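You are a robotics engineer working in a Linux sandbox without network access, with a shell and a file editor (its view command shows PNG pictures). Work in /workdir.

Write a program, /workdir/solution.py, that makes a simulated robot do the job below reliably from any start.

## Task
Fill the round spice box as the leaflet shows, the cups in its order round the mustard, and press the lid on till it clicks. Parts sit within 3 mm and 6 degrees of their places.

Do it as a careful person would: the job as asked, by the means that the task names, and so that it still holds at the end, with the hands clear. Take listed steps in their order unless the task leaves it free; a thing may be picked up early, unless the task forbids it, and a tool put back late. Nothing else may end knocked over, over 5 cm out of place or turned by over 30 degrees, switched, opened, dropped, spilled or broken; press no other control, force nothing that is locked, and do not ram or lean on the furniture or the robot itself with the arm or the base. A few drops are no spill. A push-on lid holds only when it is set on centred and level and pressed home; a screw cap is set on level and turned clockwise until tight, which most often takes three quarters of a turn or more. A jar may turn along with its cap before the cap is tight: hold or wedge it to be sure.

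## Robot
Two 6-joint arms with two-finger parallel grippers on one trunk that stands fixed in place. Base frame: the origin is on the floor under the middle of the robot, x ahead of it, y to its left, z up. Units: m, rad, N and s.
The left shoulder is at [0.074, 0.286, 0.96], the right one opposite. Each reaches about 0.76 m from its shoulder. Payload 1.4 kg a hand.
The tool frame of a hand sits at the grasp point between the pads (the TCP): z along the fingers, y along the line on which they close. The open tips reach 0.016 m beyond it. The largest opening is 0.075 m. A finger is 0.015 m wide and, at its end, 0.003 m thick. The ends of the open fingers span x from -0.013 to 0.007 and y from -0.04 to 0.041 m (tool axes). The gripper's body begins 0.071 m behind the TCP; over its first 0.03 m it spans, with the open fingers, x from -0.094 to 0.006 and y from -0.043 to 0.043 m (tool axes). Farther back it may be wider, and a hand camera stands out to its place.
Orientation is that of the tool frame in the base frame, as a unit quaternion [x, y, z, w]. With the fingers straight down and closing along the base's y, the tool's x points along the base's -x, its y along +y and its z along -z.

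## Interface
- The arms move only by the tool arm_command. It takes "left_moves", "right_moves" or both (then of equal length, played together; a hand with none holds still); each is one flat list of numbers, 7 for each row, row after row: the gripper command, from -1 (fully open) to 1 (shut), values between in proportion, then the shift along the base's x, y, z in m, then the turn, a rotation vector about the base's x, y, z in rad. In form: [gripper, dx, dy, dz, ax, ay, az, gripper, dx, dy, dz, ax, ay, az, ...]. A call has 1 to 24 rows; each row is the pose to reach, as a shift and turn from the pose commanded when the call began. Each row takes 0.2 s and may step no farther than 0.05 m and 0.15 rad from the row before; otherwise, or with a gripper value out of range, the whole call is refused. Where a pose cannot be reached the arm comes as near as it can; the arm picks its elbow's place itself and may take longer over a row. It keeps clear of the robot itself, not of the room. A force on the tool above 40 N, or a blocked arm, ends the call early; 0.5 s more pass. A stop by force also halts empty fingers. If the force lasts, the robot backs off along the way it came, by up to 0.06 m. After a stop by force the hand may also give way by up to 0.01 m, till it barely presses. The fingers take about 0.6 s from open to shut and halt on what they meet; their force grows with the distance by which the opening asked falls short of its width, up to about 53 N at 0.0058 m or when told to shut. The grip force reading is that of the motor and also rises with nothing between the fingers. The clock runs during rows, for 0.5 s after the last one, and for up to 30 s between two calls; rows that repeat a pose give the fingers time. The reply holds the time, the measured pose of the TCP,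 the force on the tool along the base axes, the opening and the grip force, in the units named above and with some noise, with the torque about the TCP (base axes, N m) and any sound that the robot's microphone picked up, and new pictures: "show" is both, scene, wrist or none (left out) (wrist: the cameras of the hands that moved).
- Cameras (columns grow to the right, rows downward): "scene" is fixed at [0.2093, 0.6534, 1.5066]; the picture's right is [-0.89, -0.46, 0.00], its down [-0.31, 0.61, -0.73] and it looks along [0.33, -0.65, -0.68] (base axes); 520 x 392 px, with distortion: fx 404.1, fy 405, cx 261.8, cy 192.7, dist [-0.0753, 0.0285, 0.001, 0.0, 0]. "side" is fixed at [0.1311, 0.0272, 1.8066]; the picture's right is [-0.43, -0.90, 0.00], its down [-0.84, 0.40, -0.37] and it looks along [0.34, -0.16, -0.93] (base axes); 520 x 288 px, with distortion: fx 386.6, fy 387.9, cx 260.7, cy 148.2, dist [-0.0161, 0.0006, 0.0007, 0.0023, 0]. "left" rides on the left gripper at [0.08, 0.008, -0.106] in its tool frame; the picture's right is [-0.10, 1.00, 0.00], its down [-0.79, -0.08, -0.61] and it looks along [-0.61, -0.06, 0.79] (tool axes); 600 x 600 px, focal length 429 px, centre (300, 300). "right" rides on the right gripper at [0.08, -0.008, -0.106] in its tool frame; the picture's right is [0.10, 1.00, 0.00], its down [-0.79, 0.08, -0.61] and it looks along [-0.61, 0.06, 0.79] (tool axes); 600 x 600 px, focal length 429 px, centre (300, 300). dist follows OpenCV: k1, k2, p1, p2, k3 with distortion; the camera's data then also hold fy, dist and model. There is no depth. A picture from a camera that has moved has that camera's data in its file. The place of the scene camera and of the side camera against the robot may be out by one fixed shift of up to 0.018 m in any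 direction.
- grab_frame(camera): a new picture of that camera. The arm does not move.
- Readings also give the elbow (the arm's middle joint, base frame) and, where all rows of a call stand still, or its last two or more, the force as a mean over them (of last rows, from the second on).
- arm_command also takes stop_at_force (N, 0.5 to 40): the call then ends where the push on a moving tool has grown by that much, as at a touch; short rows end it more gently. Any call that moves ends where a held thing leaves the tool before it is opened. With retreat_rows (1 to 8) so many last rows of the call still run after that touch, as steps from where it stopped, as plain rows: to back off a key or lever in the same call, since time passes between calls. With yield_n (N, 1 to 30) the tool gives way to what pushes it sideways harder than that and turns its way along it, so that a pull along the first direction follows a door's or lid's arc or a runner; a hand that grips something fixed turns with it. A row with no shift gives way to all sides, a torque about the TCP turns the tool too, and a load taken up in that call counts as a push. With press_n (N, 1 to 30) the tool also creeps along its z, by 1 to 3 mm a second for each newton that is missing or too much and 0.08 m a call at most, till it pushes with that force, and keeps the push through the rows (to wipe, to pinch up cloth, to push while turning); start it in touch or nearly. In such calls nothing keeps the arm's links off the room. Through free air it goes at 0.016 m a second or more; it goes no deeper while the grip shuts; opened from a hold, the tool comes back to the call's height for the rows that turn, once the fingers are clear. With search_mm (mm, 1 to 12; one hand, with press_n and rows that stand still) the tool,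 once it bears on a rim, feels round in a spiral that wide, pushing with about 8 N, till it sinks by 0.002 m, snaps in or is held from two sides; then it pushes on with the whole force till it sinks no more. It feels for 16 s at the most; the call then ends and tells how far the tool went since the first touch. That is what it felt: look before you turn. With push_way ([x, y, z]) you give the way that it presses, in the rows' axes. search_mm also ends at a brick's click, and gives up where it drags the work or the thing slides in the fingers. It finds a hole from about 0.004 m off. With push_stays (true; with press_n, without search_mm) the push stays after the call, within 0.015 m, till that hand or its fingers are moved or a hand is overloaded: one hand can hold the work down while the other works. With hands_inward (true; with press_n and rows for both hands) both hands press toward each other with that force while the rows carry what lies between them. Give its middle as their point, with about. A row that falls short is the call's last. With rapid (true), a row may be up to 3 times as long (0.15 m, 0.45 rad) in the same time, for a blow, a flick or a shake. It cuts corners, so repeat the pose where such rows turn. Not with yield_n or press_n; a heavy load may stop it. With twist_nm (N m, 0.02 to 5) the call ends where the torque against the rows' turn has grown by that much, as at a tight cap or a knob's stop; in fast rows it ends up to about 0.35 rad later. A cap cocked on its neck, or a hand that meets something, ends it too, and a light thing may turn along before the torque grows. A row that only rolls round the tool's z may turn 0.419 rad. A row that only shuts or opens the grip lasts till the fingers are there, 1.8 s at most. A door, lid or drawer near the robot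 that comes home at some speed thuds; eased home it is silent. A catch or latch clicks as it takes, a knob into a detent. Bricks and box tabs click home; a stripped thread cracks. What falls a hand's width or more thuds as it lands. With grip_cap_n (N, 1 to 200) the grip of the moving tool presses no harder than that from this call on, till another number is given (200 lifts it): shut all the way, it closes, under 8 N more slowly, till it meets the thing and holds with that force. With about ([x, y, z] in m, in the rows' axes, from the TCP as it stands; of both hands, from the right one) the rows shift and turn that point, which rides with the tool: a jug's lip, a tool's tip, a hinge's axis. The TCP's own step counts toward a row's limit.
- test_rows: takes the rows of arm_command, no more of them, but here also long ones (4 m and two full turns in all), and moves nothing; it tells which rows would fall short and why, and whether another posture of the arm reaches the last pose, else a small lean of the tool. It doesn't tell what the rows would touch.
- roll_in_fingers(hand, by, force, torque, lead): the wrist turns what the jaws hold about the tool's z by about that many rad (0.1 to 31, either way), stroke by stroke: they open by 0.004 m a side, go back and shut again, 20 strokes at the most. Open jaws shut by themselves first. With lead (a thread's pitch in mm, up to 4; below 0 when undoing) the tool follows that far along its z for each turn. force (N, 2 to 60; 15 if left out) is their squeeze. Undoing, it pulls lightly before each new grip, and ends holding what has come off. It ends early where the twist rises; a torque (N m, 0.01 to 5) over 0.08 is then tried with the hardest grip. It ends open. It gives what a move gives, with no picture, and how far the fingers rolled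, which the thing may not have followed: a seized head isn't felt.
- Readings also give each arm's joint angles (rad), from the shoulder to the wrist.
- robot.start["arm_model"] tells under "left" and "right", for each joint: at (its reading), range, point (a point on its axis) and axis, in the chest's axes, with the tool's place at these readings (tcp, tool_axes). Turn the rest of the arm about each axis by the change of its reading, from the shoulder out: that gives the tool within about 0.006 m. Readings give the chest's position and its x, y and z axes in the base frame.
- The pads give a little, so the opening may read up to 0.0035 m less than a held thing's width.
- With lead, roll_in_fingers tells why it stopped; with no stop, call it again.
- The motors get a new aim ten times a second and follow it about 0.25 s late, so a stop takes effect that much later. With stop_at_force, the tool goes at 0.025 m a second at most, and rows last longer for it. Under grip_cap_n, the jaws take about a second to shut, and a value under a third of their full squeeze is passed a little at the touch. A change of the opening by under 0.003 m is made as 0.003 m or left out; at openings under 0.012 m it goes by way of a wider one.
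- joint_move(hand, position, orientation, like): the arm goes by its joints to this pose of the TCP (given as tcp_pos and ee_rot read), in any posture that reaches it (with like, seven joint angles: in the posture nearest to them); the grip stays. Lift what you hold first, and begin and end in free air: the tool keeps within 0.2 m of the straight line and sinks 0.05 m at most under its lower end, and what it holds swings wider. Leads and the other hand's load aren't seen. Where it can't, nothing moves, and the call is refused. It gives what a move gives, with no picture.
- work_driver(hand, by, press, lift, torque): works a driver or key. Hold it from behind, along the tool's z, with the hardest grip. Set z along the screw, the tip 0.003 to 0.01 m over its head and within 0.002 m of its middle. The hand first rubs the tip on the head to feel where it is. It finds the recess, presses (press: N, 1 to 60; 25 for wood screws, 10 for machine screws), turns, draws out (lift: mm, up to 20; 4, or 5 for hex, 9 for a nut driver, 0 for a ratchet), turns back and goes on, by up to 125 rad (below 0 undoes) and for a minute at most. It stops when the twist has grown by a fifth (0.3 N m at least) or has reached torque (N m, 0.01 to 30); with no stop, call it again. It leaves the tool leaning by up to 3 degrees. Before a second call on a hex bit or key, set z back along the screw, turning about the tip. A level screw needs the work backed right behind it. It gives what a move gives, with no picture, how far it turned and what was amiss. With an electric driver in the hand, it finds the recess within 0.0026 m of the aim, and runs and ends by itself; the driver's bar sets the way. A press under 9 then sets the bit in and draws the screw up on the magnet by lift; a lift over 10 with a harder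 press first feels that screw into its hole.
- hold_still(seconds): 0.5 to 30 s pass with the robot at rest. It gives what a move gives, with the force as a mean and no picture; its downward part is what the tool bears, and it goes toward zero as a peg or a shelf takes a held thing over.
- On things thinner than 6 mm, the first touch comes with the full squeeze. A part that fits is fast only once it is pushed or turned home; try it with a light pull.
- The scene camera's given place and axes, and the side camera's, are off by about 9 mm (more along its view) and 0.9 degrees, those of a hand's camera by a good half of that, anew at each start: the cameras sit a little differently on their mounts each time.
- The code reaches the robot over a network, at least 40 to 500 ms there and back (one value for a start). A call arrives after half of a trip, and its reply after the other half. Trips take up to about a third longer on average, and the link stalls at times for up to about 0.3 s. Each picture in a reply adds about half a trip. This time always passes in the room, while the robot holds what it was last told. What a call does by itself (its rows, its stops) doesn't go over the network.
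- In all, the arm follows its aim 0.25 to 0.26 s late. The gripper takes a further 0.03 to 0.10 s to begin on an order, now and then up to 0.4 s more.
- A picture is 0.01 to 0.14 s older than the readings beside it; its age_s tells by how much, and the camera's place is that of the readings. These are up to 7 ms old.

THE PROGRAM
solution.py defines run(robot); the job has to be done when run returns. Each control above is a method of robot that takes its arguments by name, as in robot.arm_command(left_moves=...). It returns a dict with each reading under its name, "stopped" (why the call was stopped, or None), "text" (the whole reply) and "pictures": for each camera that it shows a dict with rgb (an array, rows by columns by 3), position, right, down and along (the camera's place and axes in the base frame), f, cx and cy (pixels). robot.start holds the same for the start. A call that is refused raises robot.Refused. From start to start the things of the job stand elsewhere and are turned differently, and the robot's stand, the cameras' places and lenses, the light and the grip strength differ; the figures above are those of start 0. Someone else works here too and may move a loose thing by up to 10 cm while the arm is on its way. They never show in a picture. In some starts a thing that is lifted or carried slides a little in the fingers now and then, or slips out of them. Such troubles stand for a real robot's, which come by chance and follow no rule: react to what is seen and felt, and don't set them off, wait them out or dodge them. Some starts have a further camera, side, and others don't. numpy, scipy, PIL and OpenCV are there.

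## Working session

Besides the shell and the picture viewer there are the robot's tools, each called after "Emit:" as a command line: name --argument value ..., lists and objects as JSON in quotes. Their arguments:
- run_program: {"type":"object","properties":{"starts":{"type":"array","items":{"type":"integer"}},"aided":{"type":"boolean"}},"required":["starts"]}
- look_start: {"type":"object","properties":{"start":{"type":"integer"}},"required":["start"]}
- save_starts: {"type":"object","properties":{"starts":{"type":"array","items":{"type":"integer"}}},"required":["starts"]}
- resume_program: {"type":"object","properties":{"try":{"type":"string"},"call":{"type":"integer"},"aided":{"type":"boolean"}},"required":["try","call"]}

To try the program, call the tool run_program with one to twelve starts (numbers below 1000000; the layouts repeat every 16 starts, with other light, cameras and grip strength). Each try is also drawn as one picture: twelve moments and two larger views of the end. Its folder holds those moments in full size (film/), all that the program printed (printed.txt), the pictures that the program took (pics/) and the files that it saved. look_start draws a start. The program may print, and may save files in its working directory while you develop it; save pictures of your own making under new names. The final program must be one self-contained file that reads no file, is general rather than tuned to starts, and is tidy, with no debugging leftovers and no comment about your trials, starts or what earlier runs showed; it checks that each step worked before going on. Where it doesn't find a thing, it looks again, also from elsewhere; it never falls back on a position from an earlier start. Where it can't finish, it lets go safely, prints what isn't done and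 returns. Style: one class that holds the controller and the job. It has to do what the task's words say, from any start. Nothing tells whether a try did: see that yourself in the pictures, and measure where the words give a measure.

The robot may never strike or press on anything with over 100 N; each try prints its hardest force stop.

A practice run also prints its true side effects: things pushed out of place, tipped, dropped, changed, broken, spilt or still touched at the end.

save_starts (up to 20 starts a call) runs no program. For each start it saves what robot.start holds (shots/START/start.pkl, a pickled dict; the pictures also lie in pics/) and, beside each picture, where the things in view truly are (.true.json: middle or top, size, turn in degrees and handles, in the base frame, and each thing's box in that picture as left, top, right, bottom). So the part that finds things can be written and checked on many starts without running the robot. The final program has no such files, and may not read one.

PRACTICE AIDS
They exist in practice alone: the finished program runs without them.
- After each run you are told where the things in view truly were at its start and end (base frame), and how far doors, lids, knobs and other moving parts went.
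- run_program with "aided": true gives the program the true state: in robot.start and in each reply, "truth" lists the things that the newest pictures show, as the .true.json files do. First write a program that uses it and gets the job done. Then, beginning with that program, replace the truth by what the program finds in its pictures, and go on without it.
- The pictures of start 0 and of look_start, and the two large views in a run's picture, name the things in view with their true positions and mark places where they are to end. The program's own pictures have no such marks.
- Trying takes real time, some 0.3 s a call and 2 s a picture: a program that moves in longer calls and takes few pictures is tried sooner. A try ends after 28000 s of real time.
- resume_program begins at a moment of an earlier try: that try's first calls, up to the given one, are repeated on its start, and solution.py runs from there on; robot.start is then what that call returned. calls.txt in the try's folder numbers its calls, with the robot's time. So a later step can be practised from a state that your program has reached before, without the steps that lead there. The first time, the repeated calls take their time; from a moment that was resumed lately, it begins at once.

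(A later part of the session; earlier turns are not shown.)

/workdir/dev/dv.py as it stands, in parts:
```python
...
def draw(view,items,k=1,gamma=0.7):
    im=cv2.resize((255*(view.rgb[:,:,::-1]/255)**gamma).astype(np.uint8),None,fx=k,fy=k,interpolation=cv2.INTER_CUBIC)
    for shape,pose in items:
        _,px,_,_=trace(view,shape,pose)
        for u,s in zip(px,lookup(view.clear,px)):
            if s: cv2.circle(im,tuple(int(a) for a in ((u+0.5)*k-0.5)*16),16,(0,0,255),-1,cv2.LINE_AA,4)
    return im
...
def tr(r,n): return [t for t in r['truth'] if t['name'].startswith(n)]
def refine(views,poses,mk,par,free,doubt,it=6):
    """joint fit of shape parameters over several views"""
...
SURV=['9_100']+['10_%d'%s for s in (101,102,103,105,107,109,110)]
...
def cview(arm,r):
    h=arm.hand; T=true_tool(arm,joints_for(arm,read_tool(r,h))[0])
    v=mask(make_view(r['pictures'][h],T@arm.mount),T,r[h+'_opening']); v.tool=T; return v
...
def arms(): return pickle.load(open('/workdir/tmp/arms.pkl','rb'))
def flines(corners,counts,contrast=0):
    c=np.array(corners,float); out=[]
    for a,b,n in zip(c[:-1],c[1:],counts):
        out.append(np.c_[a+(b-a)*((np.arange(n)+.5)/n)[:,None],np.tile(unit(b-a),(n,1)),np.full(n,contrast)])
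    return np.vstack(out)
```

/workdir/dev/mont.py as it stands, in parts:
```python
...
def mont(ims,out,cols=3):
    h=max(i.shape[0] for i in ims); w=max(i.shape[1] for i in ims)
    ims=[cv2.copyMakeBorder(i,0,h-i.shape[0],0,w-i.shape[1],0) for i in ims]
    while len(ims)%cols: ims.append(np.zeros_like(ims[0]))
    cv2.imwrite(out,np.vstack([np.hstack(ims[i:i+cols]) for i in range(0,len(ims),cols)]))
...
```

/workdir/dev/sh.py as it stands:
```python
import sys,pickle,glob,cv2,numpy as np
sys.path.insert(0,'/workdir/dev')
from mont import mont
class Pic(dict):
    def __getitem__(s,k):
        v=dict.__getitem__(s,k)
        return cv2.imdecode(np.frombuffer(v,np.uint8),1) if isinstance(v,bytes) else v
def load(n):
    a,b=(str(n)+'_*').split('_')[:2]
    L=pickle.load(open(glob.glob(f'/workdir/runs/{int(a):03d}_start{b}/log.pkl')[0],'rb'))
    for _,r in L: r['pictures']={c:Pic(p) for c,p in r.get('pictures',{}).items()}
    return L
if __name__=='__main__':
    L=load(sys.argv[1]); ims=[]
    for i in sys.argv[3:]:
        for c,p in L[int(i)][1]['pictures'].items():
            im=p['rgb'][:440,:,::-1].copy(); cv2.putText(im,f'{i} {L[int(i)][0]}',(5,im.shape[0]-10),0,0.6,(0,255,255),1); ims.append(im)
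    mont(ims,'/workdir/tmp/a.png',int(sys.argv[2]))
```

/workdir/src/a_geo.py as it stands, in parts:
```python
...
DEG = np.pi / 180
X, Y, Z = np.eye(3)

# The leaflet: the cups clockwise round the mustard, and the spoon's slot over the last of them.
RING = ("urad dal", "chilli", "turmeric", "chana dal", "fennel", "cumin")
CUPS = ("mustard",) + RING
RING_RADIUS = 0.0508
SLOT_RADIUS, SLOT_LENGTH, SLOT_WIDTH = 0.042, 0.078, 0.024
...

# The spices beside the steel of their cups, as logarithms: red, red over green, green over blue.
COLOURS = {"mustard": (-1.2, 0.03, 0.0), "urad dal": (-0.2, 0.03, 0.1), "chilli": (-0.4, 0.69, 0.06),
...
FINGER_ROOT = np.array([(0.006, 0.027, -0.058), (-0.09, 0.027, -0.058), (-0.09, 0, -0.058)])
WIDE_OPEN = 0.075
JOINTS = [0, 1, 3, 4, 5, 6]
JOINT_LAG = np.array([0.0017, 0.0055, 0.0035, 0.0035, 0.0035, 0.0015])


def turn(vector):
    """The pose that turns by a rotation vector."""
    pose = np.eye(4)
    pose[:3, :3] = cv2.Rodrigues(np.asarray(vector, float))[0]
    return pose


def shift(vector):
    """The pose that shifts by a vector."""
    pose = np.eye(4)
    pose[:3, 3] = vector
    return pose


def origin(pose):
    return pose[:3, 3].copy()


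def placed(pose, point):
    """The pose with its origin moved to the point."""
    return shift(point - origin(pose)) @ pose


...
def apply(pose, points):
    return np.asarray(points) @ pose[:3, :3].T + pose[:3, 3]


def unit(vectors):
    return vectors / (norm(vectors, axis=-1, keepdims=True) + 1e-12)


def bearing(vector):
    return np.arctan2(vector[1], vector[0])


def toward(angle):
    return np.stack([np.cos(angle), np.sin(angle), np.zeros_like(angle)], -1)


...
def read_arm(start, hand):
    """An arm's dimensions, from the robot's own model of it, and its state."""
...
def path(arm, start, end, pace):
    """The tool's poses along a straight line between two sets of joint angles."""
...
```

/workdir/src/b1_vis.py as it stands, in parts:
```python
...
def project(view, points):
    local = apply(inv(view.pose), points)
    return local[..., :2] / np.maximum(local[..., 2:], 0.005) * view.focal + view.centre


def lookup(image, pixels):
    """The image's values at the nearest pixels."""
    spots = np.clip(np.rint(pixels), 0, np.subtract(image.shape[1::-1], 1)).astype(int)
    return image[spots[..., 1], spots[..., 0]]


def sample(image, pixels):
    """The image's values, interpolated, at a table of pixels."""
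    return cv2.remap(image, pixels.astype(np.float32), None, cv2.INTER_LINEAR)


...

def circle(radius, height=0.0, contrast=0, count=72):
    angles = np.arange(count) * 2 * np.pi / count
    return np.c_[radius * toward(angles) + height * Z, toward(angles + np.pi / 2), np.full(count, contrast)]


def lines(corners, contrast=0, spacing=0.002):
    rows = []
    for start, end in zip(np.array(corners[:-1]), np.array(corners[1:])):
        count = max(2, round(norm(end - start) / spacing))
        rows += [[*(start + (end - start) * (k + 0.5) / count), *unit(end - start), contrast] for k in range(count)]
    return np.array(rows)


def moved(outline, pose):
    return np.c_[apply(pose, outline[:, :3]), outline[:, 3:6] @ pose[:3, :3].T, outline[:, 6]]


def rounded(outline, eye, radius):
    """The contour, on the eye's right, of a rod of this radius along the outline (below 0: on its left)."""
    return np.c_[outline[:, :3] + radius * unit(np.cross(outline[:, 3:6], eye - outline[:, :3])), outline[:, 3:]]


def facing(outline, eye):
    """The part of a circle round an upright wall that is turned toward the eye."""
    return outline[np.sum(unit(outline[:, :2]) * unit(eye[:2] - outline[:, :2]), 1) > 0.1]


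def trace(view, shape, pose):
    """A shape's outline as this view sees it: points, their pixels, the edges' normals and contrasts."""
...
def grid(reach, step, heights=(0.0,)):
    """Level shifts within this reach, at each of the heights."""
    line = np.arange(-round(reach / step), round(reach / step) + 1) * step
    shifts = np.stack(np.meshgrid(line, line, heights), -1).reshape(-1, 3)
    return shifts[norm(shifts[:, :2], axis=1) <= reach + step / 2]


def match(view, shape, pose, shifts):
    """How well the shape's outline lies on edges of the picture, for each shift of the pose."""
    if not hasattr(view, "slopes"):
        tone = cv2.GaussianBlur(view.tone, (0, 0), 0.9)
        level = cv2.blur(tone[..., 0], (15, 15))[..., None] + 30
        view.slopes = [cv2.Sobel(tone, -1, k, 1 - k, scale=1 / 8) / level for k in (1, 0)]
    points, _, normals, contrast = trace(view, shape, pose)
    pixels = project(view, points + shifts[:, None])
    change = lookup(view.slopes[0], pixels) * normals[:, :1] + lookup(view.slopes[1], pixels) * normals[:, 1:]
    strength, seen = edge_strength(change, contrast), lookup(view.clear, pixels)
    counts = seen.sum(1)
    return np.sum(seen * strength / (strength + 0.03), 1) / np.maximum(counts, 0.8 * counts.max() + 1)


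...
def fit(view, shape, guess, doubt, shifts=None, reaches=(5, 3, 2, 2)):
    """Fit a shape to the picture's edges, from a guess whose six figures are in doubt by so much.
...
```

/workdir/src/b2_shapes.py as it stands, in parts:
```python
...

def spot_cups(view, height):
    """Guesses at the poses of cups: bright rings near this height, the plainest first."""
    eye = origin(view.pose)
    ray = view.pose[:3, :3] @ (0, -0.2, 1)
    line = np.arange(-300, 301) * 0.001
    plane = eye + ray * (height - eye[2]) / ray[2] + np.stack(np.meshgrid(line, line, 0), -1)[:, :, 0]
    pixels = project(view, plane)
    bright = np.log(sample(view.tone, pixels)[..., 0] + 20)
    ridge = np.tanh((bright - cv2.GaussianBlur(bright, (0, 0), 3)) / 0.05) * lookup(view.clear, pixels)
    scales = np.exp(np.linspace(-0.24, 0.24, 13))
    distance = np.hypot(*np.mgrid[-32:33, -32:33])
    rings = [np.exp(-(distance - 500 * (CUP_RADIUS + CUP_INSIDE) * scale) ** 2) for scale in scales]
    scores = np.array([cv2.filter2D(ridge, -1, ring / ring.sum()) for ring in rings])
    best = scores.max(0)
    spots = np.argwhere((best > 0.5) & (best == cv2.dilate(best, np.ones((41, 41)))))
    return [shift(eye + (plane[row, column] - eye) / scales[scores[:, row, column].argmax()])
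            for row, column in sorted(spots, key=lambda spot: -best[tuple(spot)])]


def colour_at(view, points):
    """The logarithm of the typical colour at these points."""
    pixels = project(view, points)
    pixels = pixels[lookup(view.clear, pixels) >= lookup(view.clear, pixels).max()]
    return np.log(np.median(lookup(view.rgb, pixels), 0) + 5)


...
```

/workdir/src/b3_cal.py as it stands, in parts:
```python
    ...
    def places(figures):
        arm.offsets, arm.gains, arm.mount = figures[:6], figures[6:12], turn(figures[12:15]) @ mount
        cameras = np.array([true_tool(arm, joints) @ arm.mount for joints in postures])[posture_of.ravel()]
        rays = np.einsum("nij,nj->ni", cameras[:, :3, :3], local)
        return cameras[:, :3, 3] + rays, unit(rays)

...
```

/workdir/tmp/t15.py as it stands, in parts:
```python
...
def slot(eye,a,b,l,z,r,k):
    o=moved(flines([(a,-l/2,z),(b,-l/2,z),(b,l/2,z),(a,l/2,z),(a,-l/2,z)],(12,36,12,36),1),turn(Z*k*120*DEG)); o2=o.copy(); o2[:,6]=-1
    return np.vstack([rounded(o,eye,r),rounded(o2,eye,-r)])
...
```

View /workdir/tmp/a.png

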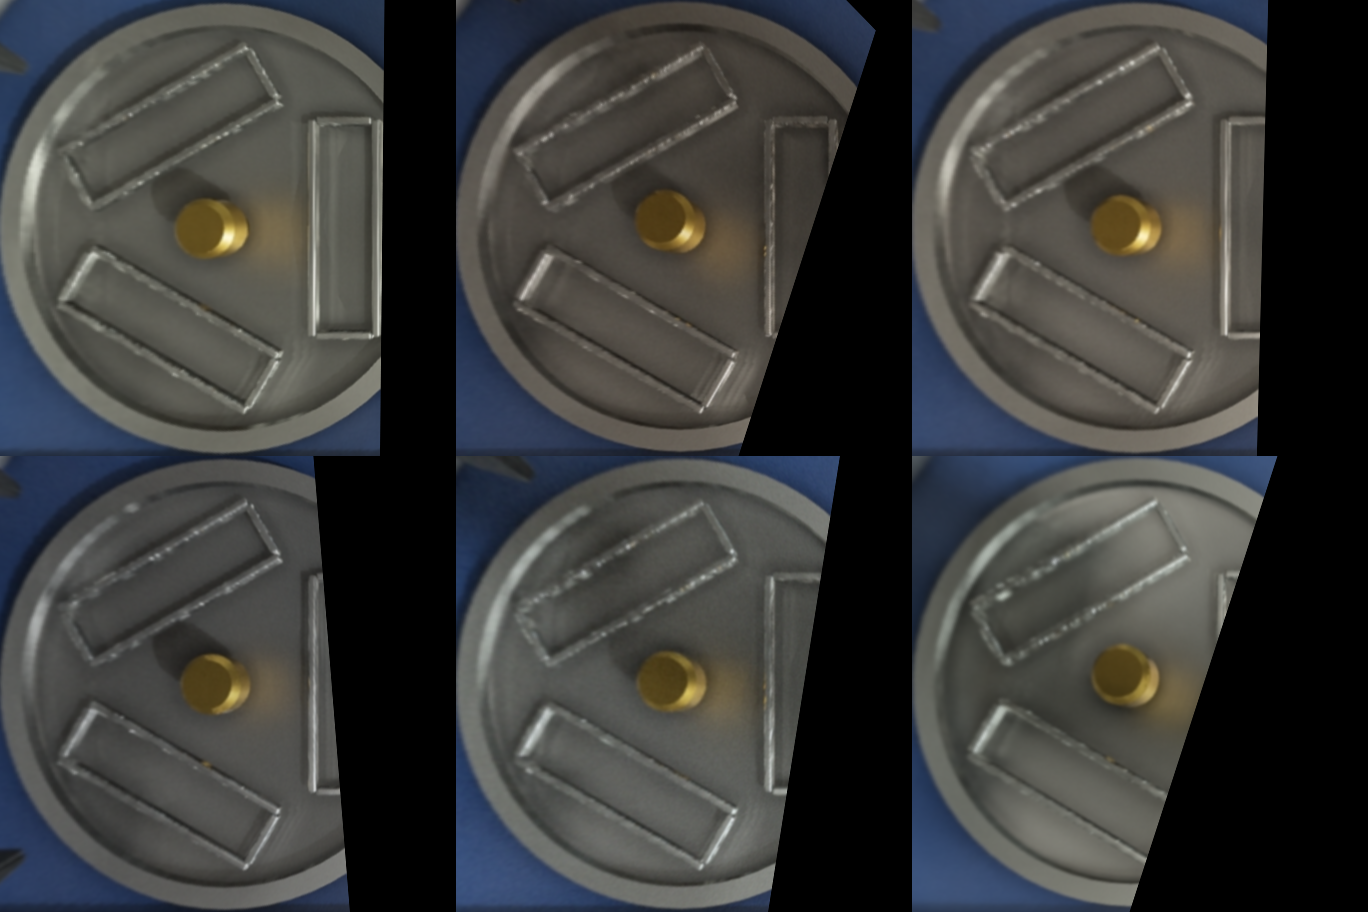

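```bash
cd /workdir
cat >> dev/dv.py <<'E'
def rzmap(V,Ps,r0,r1,z0,z1,st,k=2):
    rr,zz=np.meshgrid(np.arange(r0,r1,st),np.arange(z1,z0,-st)); acc={j:np.zeros(rr.shape+(2,)) for j in range(3)}
    for v,P_ in zip(V,Ps):
        match(v,cup_shape,P_,np.zeros((1,3))); e=bearing(apply(inv(P_),origin(v.pose))); mag=np.hypot(*[norm(s,axis=-1) for s in v.slopes]); mag=mag/(mag+.04)
        for a in np.arange(-180,180,5):
            j=0 if abs(a)<60 else 1 if abs(a)<120 else 2
            px=project(v,apply(P_,rr[...,None]*toward(e+a*DEG)+zz[...,None]*Z)); w=lookup(v.clear,px); acc[j][...,0]+=w*sample(mag,px); acc[j][...,1]+=w
    acc[3]=sum(acc.values())
    ims=[cv2.resize(cv2.applyColorMap(np.clip(a[...,0]/(a[...,1]+1)*380,0,255).astype(np.uint8),cv2.COLORMAP_TURBO),None,fx=k,fy=k) for a in acc.values()]
    for im in ims:
        for z in range(-60,60,5): cv2.putText(im,'_%d'%z,(0,int((z1-z/1000)/st*k)),0,.35,(255,255,255))
        for x in range(0,100,5): cv2.putText(im,'|%d'%x,(int((x/1000-r0)/st*k)-1,10),0,.35,(255,255,255))
    return ims
E
cat > tmp/t16.py <<'E'
import sys,time; sys.path.insert(0,'dev')
from dv import *
D=pickle.load(open('tmp/det.pkl','rb')); PL=pickle.load(open('tmp/plates.pkl','rb'))
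rim=lambda eye: circle(.084,0,1,120)
V=[];Ps=[];VP=[]
for j,n in enumerate(SURV):
    L=load(n); arm=read_arm(L[0][1],'left'); arm.mount=D[n][0]['left']
    for t,r in L:
        if t=='plate': VP.append(cview(arm,r))
        if t=='lid':
            v=cview(arm,r); T=tr(r,'spice box lid')[0]; g=placed(PL[2*j],np.r_[T['centre'][:2],.775])
            f=fit(v,rim,g,[.01]*3+[.01,.01,.001],grid(0.02,0.001,np.arange(-.016,.017,.004)),(8,5,3,2,2))
            V.append(v); Ps.append(f.pose)
            print(n,(origin(f.pose)-T['centre'])*1000,(origin(PL[2*j+len(V)%2-1+1-1 if 0 else 2*j])-tr(L[0][1],'inner')[0]['centre'])*1000,round(f.support,2))
pickle.dump(Ps,open('tmp/lids.pkl','wb'))
a=rzmap(V,Ps,.070,.092,-.040,.010,.0002); b=rzmap(V,Ps,0,.022,-.005,.035,.0002); c=rzmap(VP,PL,0,.022,-.012,.02,.0002)
mont([np.hstack(a),np.vstack([np.hstack(b),np.hstack(c)])],'tmp/a.png',2)
E
timeout 550 python3 tmp/t16.py 2>&1 | tail -20
```

```text
9_100 [-2.37  2.06 -1.82] [-2.76  4.99 -0.58] 0.91
9_100 [-0.33 -0.92 -0.82] [-2.76  4.99 -0.58] 0.76
10_101 [-0.64  1.72 -0.34] [-2.35  2.55 -0.3 ] 0.87
10_101 [-0.22  2.72  1.94] [-2.35  2.55 -0.3 ] 0.62
10_102 [-15.14  -6.77 -14.27] [-7.34  6.11  0.48] 0.14
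10_102 [-2.42 -2.6  -2.83] [-7.34  6.11  0.48] 0.72
10_103 [ 3.55 -2.62  2.61] [-0.99 -4.79 -0.28] 0.91
10_103 [ 2.46 -0.12  3.27] [-0.99 -4.79 -0.28] 0.76
10_105 [15.48 -0.55 13.45] [  2.62 -10.57  -0.16] 0.9
10_105 [ 4.68 -0.83  5.64] [  2.62 -10.57  -0.16] 0.72
10_107 [20.11  6.21 15.74] [ 7.2   0.1  -1.05] 0.16
10_107 [6.64 2.1  6.15] [ 7.2   0.1  -1.05] 0.75
10_109 [-0.26  1.4   1.83] [-0.66  2.66 -0.28] 0.9
10_109 [-0.44  2.92  3.26] [-0.66  2.66 -0.28] 0.61
10_110 [0.99 1.68 2.48] [-2.9  -1.05  0.14] 0.86
10_110 [0.95 1.04 3.56] [-2.9  -1.05  0.14] 0.59
```

View /workdir/tmp/a.png

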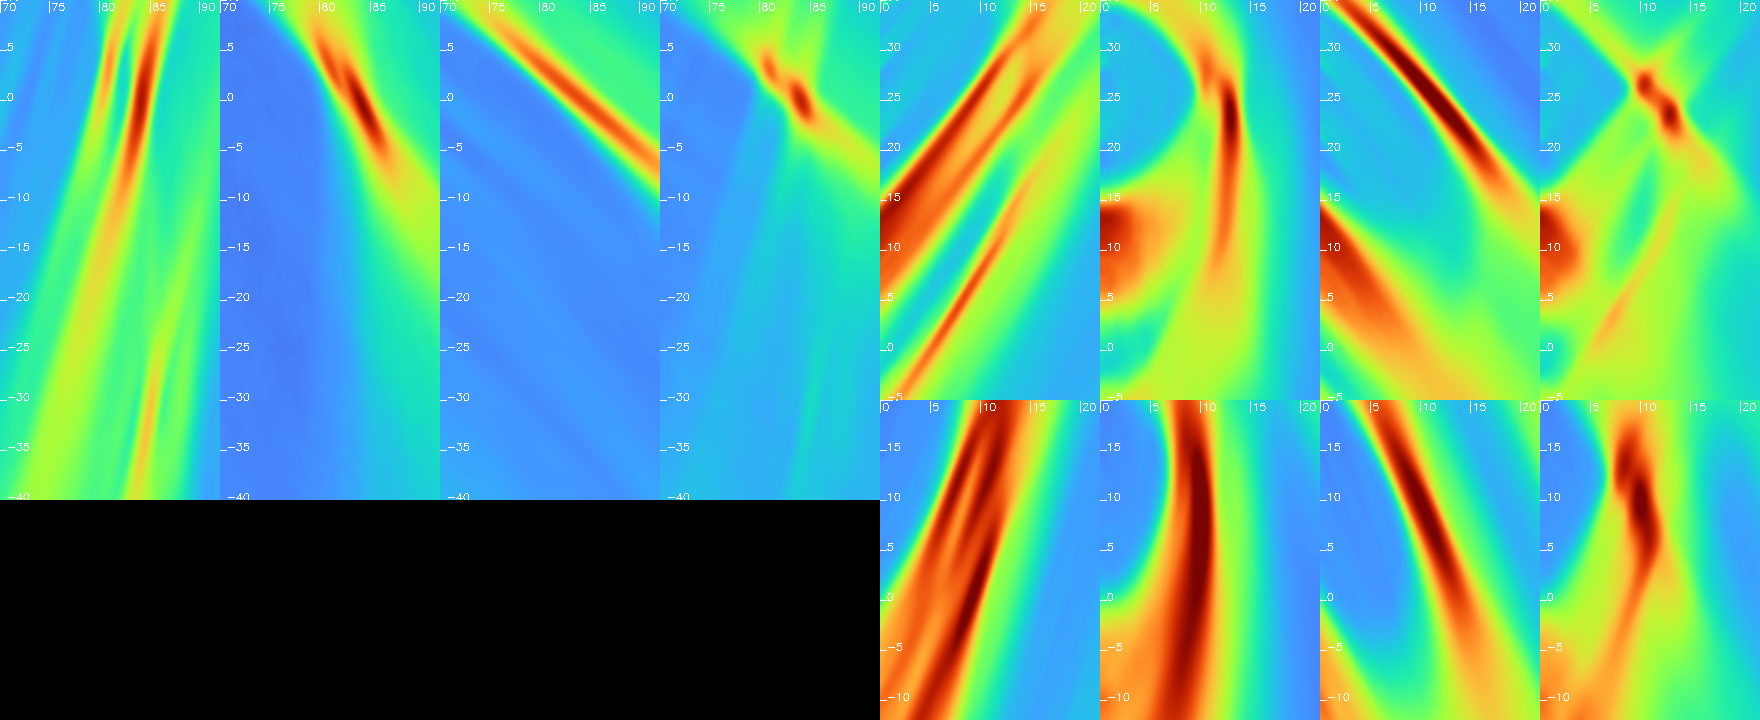

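```bash
cd /workdir
python3 - <<'E'
s=open('src/a_geo.py').read()
i=s.index('RING_RADIUS = '); j=s.index('# The spices beside')
s=s[:i]+'''STICKS = ("first stick", "second stick")
RING_RADIUS, SLOT_RADIUS = 0.0505, 0.042

# The parts. Cups, box and plate have their origin in the middle of their rim; the x of box and plate
# points to the last cup and the spoon's slot. The lid has its origin in the middle of its lower edge.
# Sticks and spoon have theirs in their middle, with x along them, toward the spoon's bowl.
CUP_RADIUS, CUP_INSIDE, CUP_HEIGHT = 0.024, 0.0203, 0.036
BOX_RADIUS, BOX_INSIDE, BOX_HEIGHT = 0.0796, 0.076, 0.048
PLATE_RADIUS, PLATE_FLOOR = 0.0795, -0.005
LID_RADIUS = 0.084
TRAY_FLOOR = 0.004

'''+s[j:]
open('src/a_geo.py','w').write(s)
s=open('src/b1_vis.py').read()
s=s.replace('''    points, _, normals, contrast = trace(view, shape, pose)
    pixels = project(view, points + shifts[:, None])
''','''    traced = trace(view, shape, pose)
    points, _, normals, contrast = (table[::1 + len(table) * len(shifts) // 3000000] for table in traced)
    pixels = project(view, points + shifts[:, None])
''')
s=s.replace('''def facing(outline, eye):
    """The part of a circle round an upright wall that is turned toward the eye."""
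    return outline[np.sum(unit(outline[:, :2]) * unit(eye[:2] - outline[:, :2]), 1) > 0.1]
''','''def facing(outline, eye, least=0.15):
    """The part of a circle round an upright wall that is turned toward the eye."""
    return outline[np.sum(unit(outline[:, :2]) * unit(eye[:2] - outline[:, :2]), 1) > least]


def bar(section, back, front, eye):
    """The contour of a bar along x, with this outline as its cross-section."""
    section = moved(section, turn(Y * np.pi / 2))
    shows = np.sum(np.cross(section[:, 3:6], X) * (eye - section[:, :3]), 1) > 0
    sides = section[shows & ~(np.roll(shows, 1) & np.roll(shows, -1)), :3]
    return np.vstack([moved(section[shows == (eye[0] > back)], shift(back * X)),
                      moved(section[shows == (eye[0] < front)], shift(front * X)),
                      *(lines([side + back * X, side + front * X]) for side in sides)])
''')
open('src/b1_vis.py','w').write(s)
s=open('src/b2_shapes.py').read()
s=s.replace('''def spot_cups(view, height):
    """Guesses at the poses of cups: bright rings near this height, the plainest first."""
    eye = origin(view.pose)
    ray = view.pose[:3, :3] @ (0, -0.2, 1)
    line = np.arange(-300, 301) * 0.001
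    plane = eye + ray * (height - eye[2]) / ray[2] + np.stack(np.meshgrid(line, line, 0), -1)[:, :, 0]
''','''def box_wall(eye):
    return np.vstack([facing(circle(0.0835, -0.0135), eye, -0.05), facing(circle(0.0785, -0.0135), eye),
                      facing(circle(0.0785, -0.0455), eye)])


def box_shape(eye, inside=circle(0.077, -0.041)):
    """The open box, with as much of the outline inside it as shows over its rim."""
    at_rim = inside[:, :3] - (eye - inside[:, :3]) * inside[:, 2:3] / (eye[2] - inside[:, 2:3])
    return np.vstack([box_wall(eye), circle(BOX_INSIDE, 0, -1), circle(BOX_RADIUS, -0.0002),
                      inside[norm(at_rim, axis=1) < BOX_INSIDE - 0.002]])


def flange_shape(eye):
    return np.vstack([circle(PLATE_RADIUS), circle(0.0718), circle(0.008, 0.013)])


def plate_shape(eye):
    slot = lines([(SLOT_RADIUS + 0.0115 * x, 0.0385 * y, -0.0022) for x, y in SQUARE], 1, 0.003)
    wires = np.vstack([moved(slot, turn(Z * angle * DEG)) for angle in (0, 120, 240)])
    return np.vstack([flange_shape(eye), rounded(wires, eye, 0.0012),
                      rounded(wires, eye, -0.0012) * (1, 1, 1, 1, 1, 1, -1)])


def lid_shape(eye):
    return np.vstack([circle(LID_RADIUS, 0.0315), facing(circle(0.081, 0.0345), eye, -0.3),
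                      facing(circle(LID_RADIUS), eye), circle(0.013, 0.055), facing(circle(0.013, 0.0455), eye),
                      facing(circle(0.0105, 0.058), eye)])


def stick_shape(eye):
    return bar(circle(0.007), -0.033, 0.033, eye)


def spoon_shape(eye):
    handle = bar(lines([(0.0045 * x, 0.0045 * y, 0) for x, y in SQUARE], 0, 0.001), -0.034, 0.016, eye)
    bowl = np.vstack([circle(0.0085, 0.0045), circle(0.0068, 0.0045)[::2]])
    return np.vstack([handle[handle[:, 0] < 0.0155], moved(bowl, shift(0.0255 * X))])


def drum(radius, low, high):
    return np.vstack([circle(radius, low), circle(radius, high)])[:, :3]


def view_middle(view, height):
    """The point at this height that the free part of the picture shows in its middle."""
    eye, ray = origin(view.pose), view.pose[:3, :3] @ SIGHT
    return eye + ray * (height - eye[2]) / ray[2]


def spot_shape(view, shape, height, wooden):
    """Guesses at the poses of things of this shape at this height. All but the wooden ones are round."""
    spots = view_middle(view, height) + grid(0.26, 0.002)
    pixels = project(view, spots)
    red, _, blue = lookup(view.rgb, pixels).T
    spots = spots[np.all(abs(pixels - view.centre) < view.centre, 1) & ((red > 1.3 * blue + 5) | (not wooden))]
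    if not len(spots):
        return []
    turns = [turn(Z * angle * DEG) for angle in range(0, 360 if wooden else 1, 6)]
    scores = np.array([match(view, shape, turned, spots) for turned in turns])
    guesses = []
    for _ in range(6):
        turned, spot = np.unravel_index(scores.argmax(), scores.shape)
        guesses.append(shift(spots[spot]) @ turns[turned])
        scores[:, norm(spots - spots[spot], axis=1) < 0.02] = 0
    return guesses


def spot_cups(view, height):
    """Guesses at the poses of cups: bright rings near this height, the plainest first."""
    eye = origin(view.pose)
    line = np.arange(-300, 301) * 0.001
    plane = view_middle(view, height) + np.stack(np.meshgrid(line, line, 0), -1)[:, :, 0]
''')
open('src/b2_shapes.py','w').write(s)
s=open('src/b1_vis.py').read()
s=s.replace('''def circle(radius, height=0.0, contrast=0, count=72):
''','''def circle(radius, height=0.0, contrast=0):
    count = round(460 * np.sqrt(radius))
''')
open('src/b1_vis.py','w').write(s)
s=open('src/a_geo.py').read()
s=s.replace("X, Y, Z = np.eye(3)\n","X, Y, Z = np.eye(3)\nSQUARE = ((-1, -1), (1, -1), (1, 1), (-1, 1), (-1, -1))\n")
s=s.replace("WIDE_OPEN = 0.075\n","WIDE_OPEN = 0.075\nPAD = np.array((-0.001, 0, 0.010))  # where the fingers take hold, in tool axes\nSIGHT = np.array((0, -0.3, 0.954))  # the line of sight past the fingers, in camera axes\n")
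open('src/a_geo.py','w').write(s)
E
cat > tmp/t17.py <<'E'
import sys,time; sys.path.insert(0,'dev')
from dv import *
A=arms(); ims=[]
for n in SURV[int(sys.argv[1])::2]:
    L=load(n)
    for i,(t,r) in enumerate(L):
        if 'right' not in r['pictures'] or i not in (3,4,13,15,16): continue
        v=cview(A[n],r); out=[]; items=[]
        for name,shape,z,w in (('round',box_shape,.788,0),('cinn',stick_shape,.751,1),('little',spoon_shape,.7545,1)):
            t0=time.time(); res=[]
            for g in spot_shape(v,shape,z,w):
                f=fit(v,shape,g,[.004]*3+[.015,.015,.1 if w else .001],grid(0.004,0.001,(-.003,0,.003)))
                e=min([origin(f.pose)-np.r_[T['centre'][:2],z] for T in tr(L[0][1],name)],key=norm)
                if f.seen>.5: res.append((norm(e)<.012,f.support,e,f))
            good=sorted([a for a in res if a[0]],key=lambda a:-a[1]); items+=[(shape,a[3].pose) for a in good]
            out.append('%s %s /%.2f'%(name[:3],' '.join('%.2f%s'%(a[1],(a[2]*1000).round().astype(int).tolist() if i>13 else '') for a in good),max([a[1] for a in res if not a[0]]+[0])))
        print(n,i,' | '.join(out),'%.1fs'%(time.time()-t0))
        if i>13 and len(ims)<2: ims.append(draw(v,items,2)[:560,300:1100])
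if sys.argv[1]=='0': mont(ims,'tmp/a.png',2)
E
export OMP_NUM_THREADS=1 OPENBLAS_NUM_THREADS=1; time (python3 tmp/t17.py 0 > tmp/o0 2>&1 & python3 tmp/t17.py 1 > tmp/o1 2>&1; wait); cat tmp/o0 tmp/o1
```

```text
9_100 3 rou  /0.34 | cin 0.98 0.97 /0.77 | lit 0.54 /0.61 2.9s
9_100 4 rou 0.79 /0.39 | cin  /0.00 | lit  /0.00 0.2s
9_100 13 rou 0.75 /0.30 | cin  /0.00 | lit  /0.00 0.3s
9_100 15 rou  /0.32 | cin 0.98[1, 1, -1] 0.88[1, 3, -2] /0.50 | lit 0.78[3, 0, -1] /0.49 2.4s
9_100 16 rou  /0.30 | cin 0.99[1, 3, -4] 0.89[0, 3, -2] /0.67 | lit 0.78[2, 1, -1] /0.48 1.3s
10_102 3 rou  /0.39 | cin 0.98 0.96 /0.65 | lit 0.78 /0.53 2.6s
10_102 4 rou 0.87 /0.47 | cin  /0.00 | lit  /0.00 0.3s
10_102 13 rou 0.81 /0.34 | cin  /0.00 | lit  /0.47 0.2s
10_102 15 rou  /0.32 | cin 0.98[5, 0, 0] 0.93[6, 1, -2] /0.66 | lit  /0.54 3.1s
10_102 16 rou  /0.31 | cin 0.90[5, 3, -4] /0.83 | lit 0.79[6, 1, -2] /0.53 1.3s
10_105 3 rou  /0.28 | cin 0.99 0.91 /0.57 | lit 0.66 /0.57 2.6s
10_105 4 rou 0.80 /0.32 | cin  /0.00 | lit  /0.00 0.0s
10_105 13 rou 0.76 /0.27 | cin  /0.44 | lit  /0.00 0.4s
10_105 15 rou  /0.23 | cin 0.91[2, 1, -3] 0.56[1, 0, 0] /0.56 | lit 0.46[3, 0, -4] /0.53 2.3s
10_105 16 rou  /0.25 | cin 0.95[2, 0, -2] 0.81[1, 3, -3] /0.77 | lit 0.78[3, -1, -3] /0.46 1.5s
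10_109 3 rou  /0.32 | cin 0.99 0.98 /0.56 | lit  /0.54 3.0s
10_109 4 rou 0.78 /0.24 | cin  /0.55 | lit  /0.52 1.1s
10_109 13 rou 0.80 /0.29 | cin  /0.44 | lit  /0.59 0.4s
10_109 15 rou  /0.30 | cin 0.99[2, 1, -1] 0.95[2, 1, -1] /0.51 | lit 0.74[4, 0, -3] /0.55 1.8s
10_109 16 rou  /0.29 | cin 0.91[2, 2, -2] /0.81 | lit 0.78[3, 1, -1] /0.53 1.2s
10_101 3 rou  /0.27 | cin 0.98 0.96 /0.63 | lit 0.77 /0.71 3.2s
10_101 4 rou 0.87 /0.25 | cin  /0.39 | lit  /0.50 0.7s
10_101 13 rou 0.83 /0.30 | cin  /0.43 | lit  /0.43 0.7s
10_101 15 rou  /0.24 | cin 1.00[3, -1, -1] 0.94[4, 0, -2] /0.62 | lit 0.74[6, -2, -2] /0.52 2.3s
10_101 16 rou  /0.21 | cin 0.93[1, 3, -4] /0.78 | lit 0.82[3, 0, -1] /0.58 1.1s
10_103 3 rou 0.86 /0.31 | cin 1.00 /0.72 | lit 0.37 /0.49 1.8s
10_103 4 rou 0.84 /0.30 | cin  /0.00 | lit  /0.00 0.0s
10_103 13 rou 0.77 /0.30 | cin  /0.00 | lit  /0.00 0.0s
10_103 15 rou  /0.25 | cin 1.00[1, -2, 0] 0.91[2, -1, -3] /0.59 | lit  /0.59 2.8s
10_103 16 rou  /0.22 | cin 0.99[1, 2, -4] 0.88[0, 3, -3] /0.66 | lit 0.65[2, 1, -1] /0.46 1.4s
10_107 3 rou  /0.32 | cin 1.00 0.99 /0.76 | lit  /0.63 2.9s
10_107 4 rou 0.84 /0.36 | cin  /0.49 | lit  /0.47 1.2s
10_107 13 rou 0.84 /0.38 | cin  /0.56 | lit  /0.59 0.5s
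10_107 15 rou  /0.24 | cin 0.99[-9, 0, -5] 0.93[-9, 1, -6] /0.54 | lit 0.74[-7, 0, -6] /0.50 1.6s
10_107 16 rou  /0.27 | cin 0.95[-3, 1, -1] /0.75 | lit 0.83[-2, 0, -1] /0.48 1.1s
10_110 3 rou  /0.27 | cin 1.00 0.95 /0.61 | lit 0.95 /0.58 3.4s
10_110 4 rou 0.86 /0.32 | cin  /0.54 | lit  /0.52 1.4s
10_110 13 rou 0.89 /0.36 | cin  /0.48 | lit  /0.39 0.8s
10_110 15 rou  /0.24 | cin 0.96[1, 2, -3] 0.81[1, 1, -2] /0.59 | lit 0.74[3, 0, -3] /0.49 1.5s
10_110 16 rou  /0.25 | cin 0.94[0, 2, -1] 0.41[6, 4, -1] /0.68 | lit 0.80[1, 1, -1] /0.54 1.2s
real	1m10.742s
user	2m9.874s
sys	0m6.907s
```

```bash
cd /workdir; cat > tmp/t18.py <<'E'
import sys,time; sys.path.insert(0,'dev')
from dv import *
import dv
A=arms(); ims=[]
cir=lambda r,z:np.c_[circle(.008)[:,:3]*r/.008+z*Z,circle(.008)[:,3:]]
_l=dv.lines
def fl(c,contrast=0,spacing=0): return flines(c,[24] if len(c)==2 else [9]*4)
dv.lines=fl
def mks(p): return lambda eye: bar(cir(p[0],0),-p[1],p[1],eye)
def mkp(p):
    def s(eye):
        h=bar(fl([(p[0]*x,p[1]*y,0) for x,y in SQUARE]),-.034,.016,eye)
        return np.vstack([h[h[:,0]<.0155],moved(np.vstack([cir(p[2],p[4]),cir(p[3],p[4])]),shift(p[5]*X))])
    return s
data=[(A[n],r) for n in SURV for t,r in load(n) if t=='spoon']+[(A['5'],load(8)[i][1]) for i in (32,35,39)]
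for name,mk,p,z,free in (('cinn',mks,[.007,.033],.751,[0]),('little',mkp,[.0045,.0045,.0085,.0068,.0045,.0255],.7545,[0,1,2,3,4])):
    V=[];Ps=[];C=[];G=[]
    for arm,r in data:
        v=cview(arm,r)
        for T in tr(r,name):
            g=shift(np.r_[T['centre'][:2],z])@turn(Z*T['yaw']*DEG)
            f=fit(v,mk(p),g,[.004]*3+[.015,.015,.05],grid(0.01,0.001,(-.004,-.002,0,.002)))
            if f.seen>.9 and f.support>.6: V.append(v);Ps.append(f.pose);G.append(g);C.append(colour_at(v,apply(f.pose,np.linspace(-.025,.012,12)[:,None]*X)))
    C=np.array(C); F=np.c_[C[:,0]-C[:,1],C[:,1]-C[:,2]]; print(name,len(V),F.mean(0),F.min(0),F.max(0))
    p,Ps=refine(V,Ps,mk,p,free,[.01]*3+[.003,.003,.05],5); print(p*1000,np.median([origin(a)-origin(b) for a,b in zip(Ps,G)],0)*1000)
    for k in (0,5,-2,-1):
        u=(project(V[k],origin(Ps[k]))*2.2).astype(int); im=cv2.copyMakeBorder(draw(V[k],[(mk(p),Ps[k])],2.2),200,200,200,200,0); ims.append(im[u[1]:u[1]+400,u[0]:u[0]+400])
mont(ims,'tmp/a.png',4)
E
timeout 560 python3 tmp/t18.py 2>&1 | tail
```

```text
cinn 23 [0.37 0.23] [0.33 0.15] [0.43 0.36]
[ 6.88 33.  ] [ 1.18  0.52 -0.71]
little 19 [0.12 0.34] [0.08 0.25] [0.17 0.44]
[ 3.77  4.64  9.27  7.76  4.43 25.5 ] [ 3.38  0.79 -2.85]
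```

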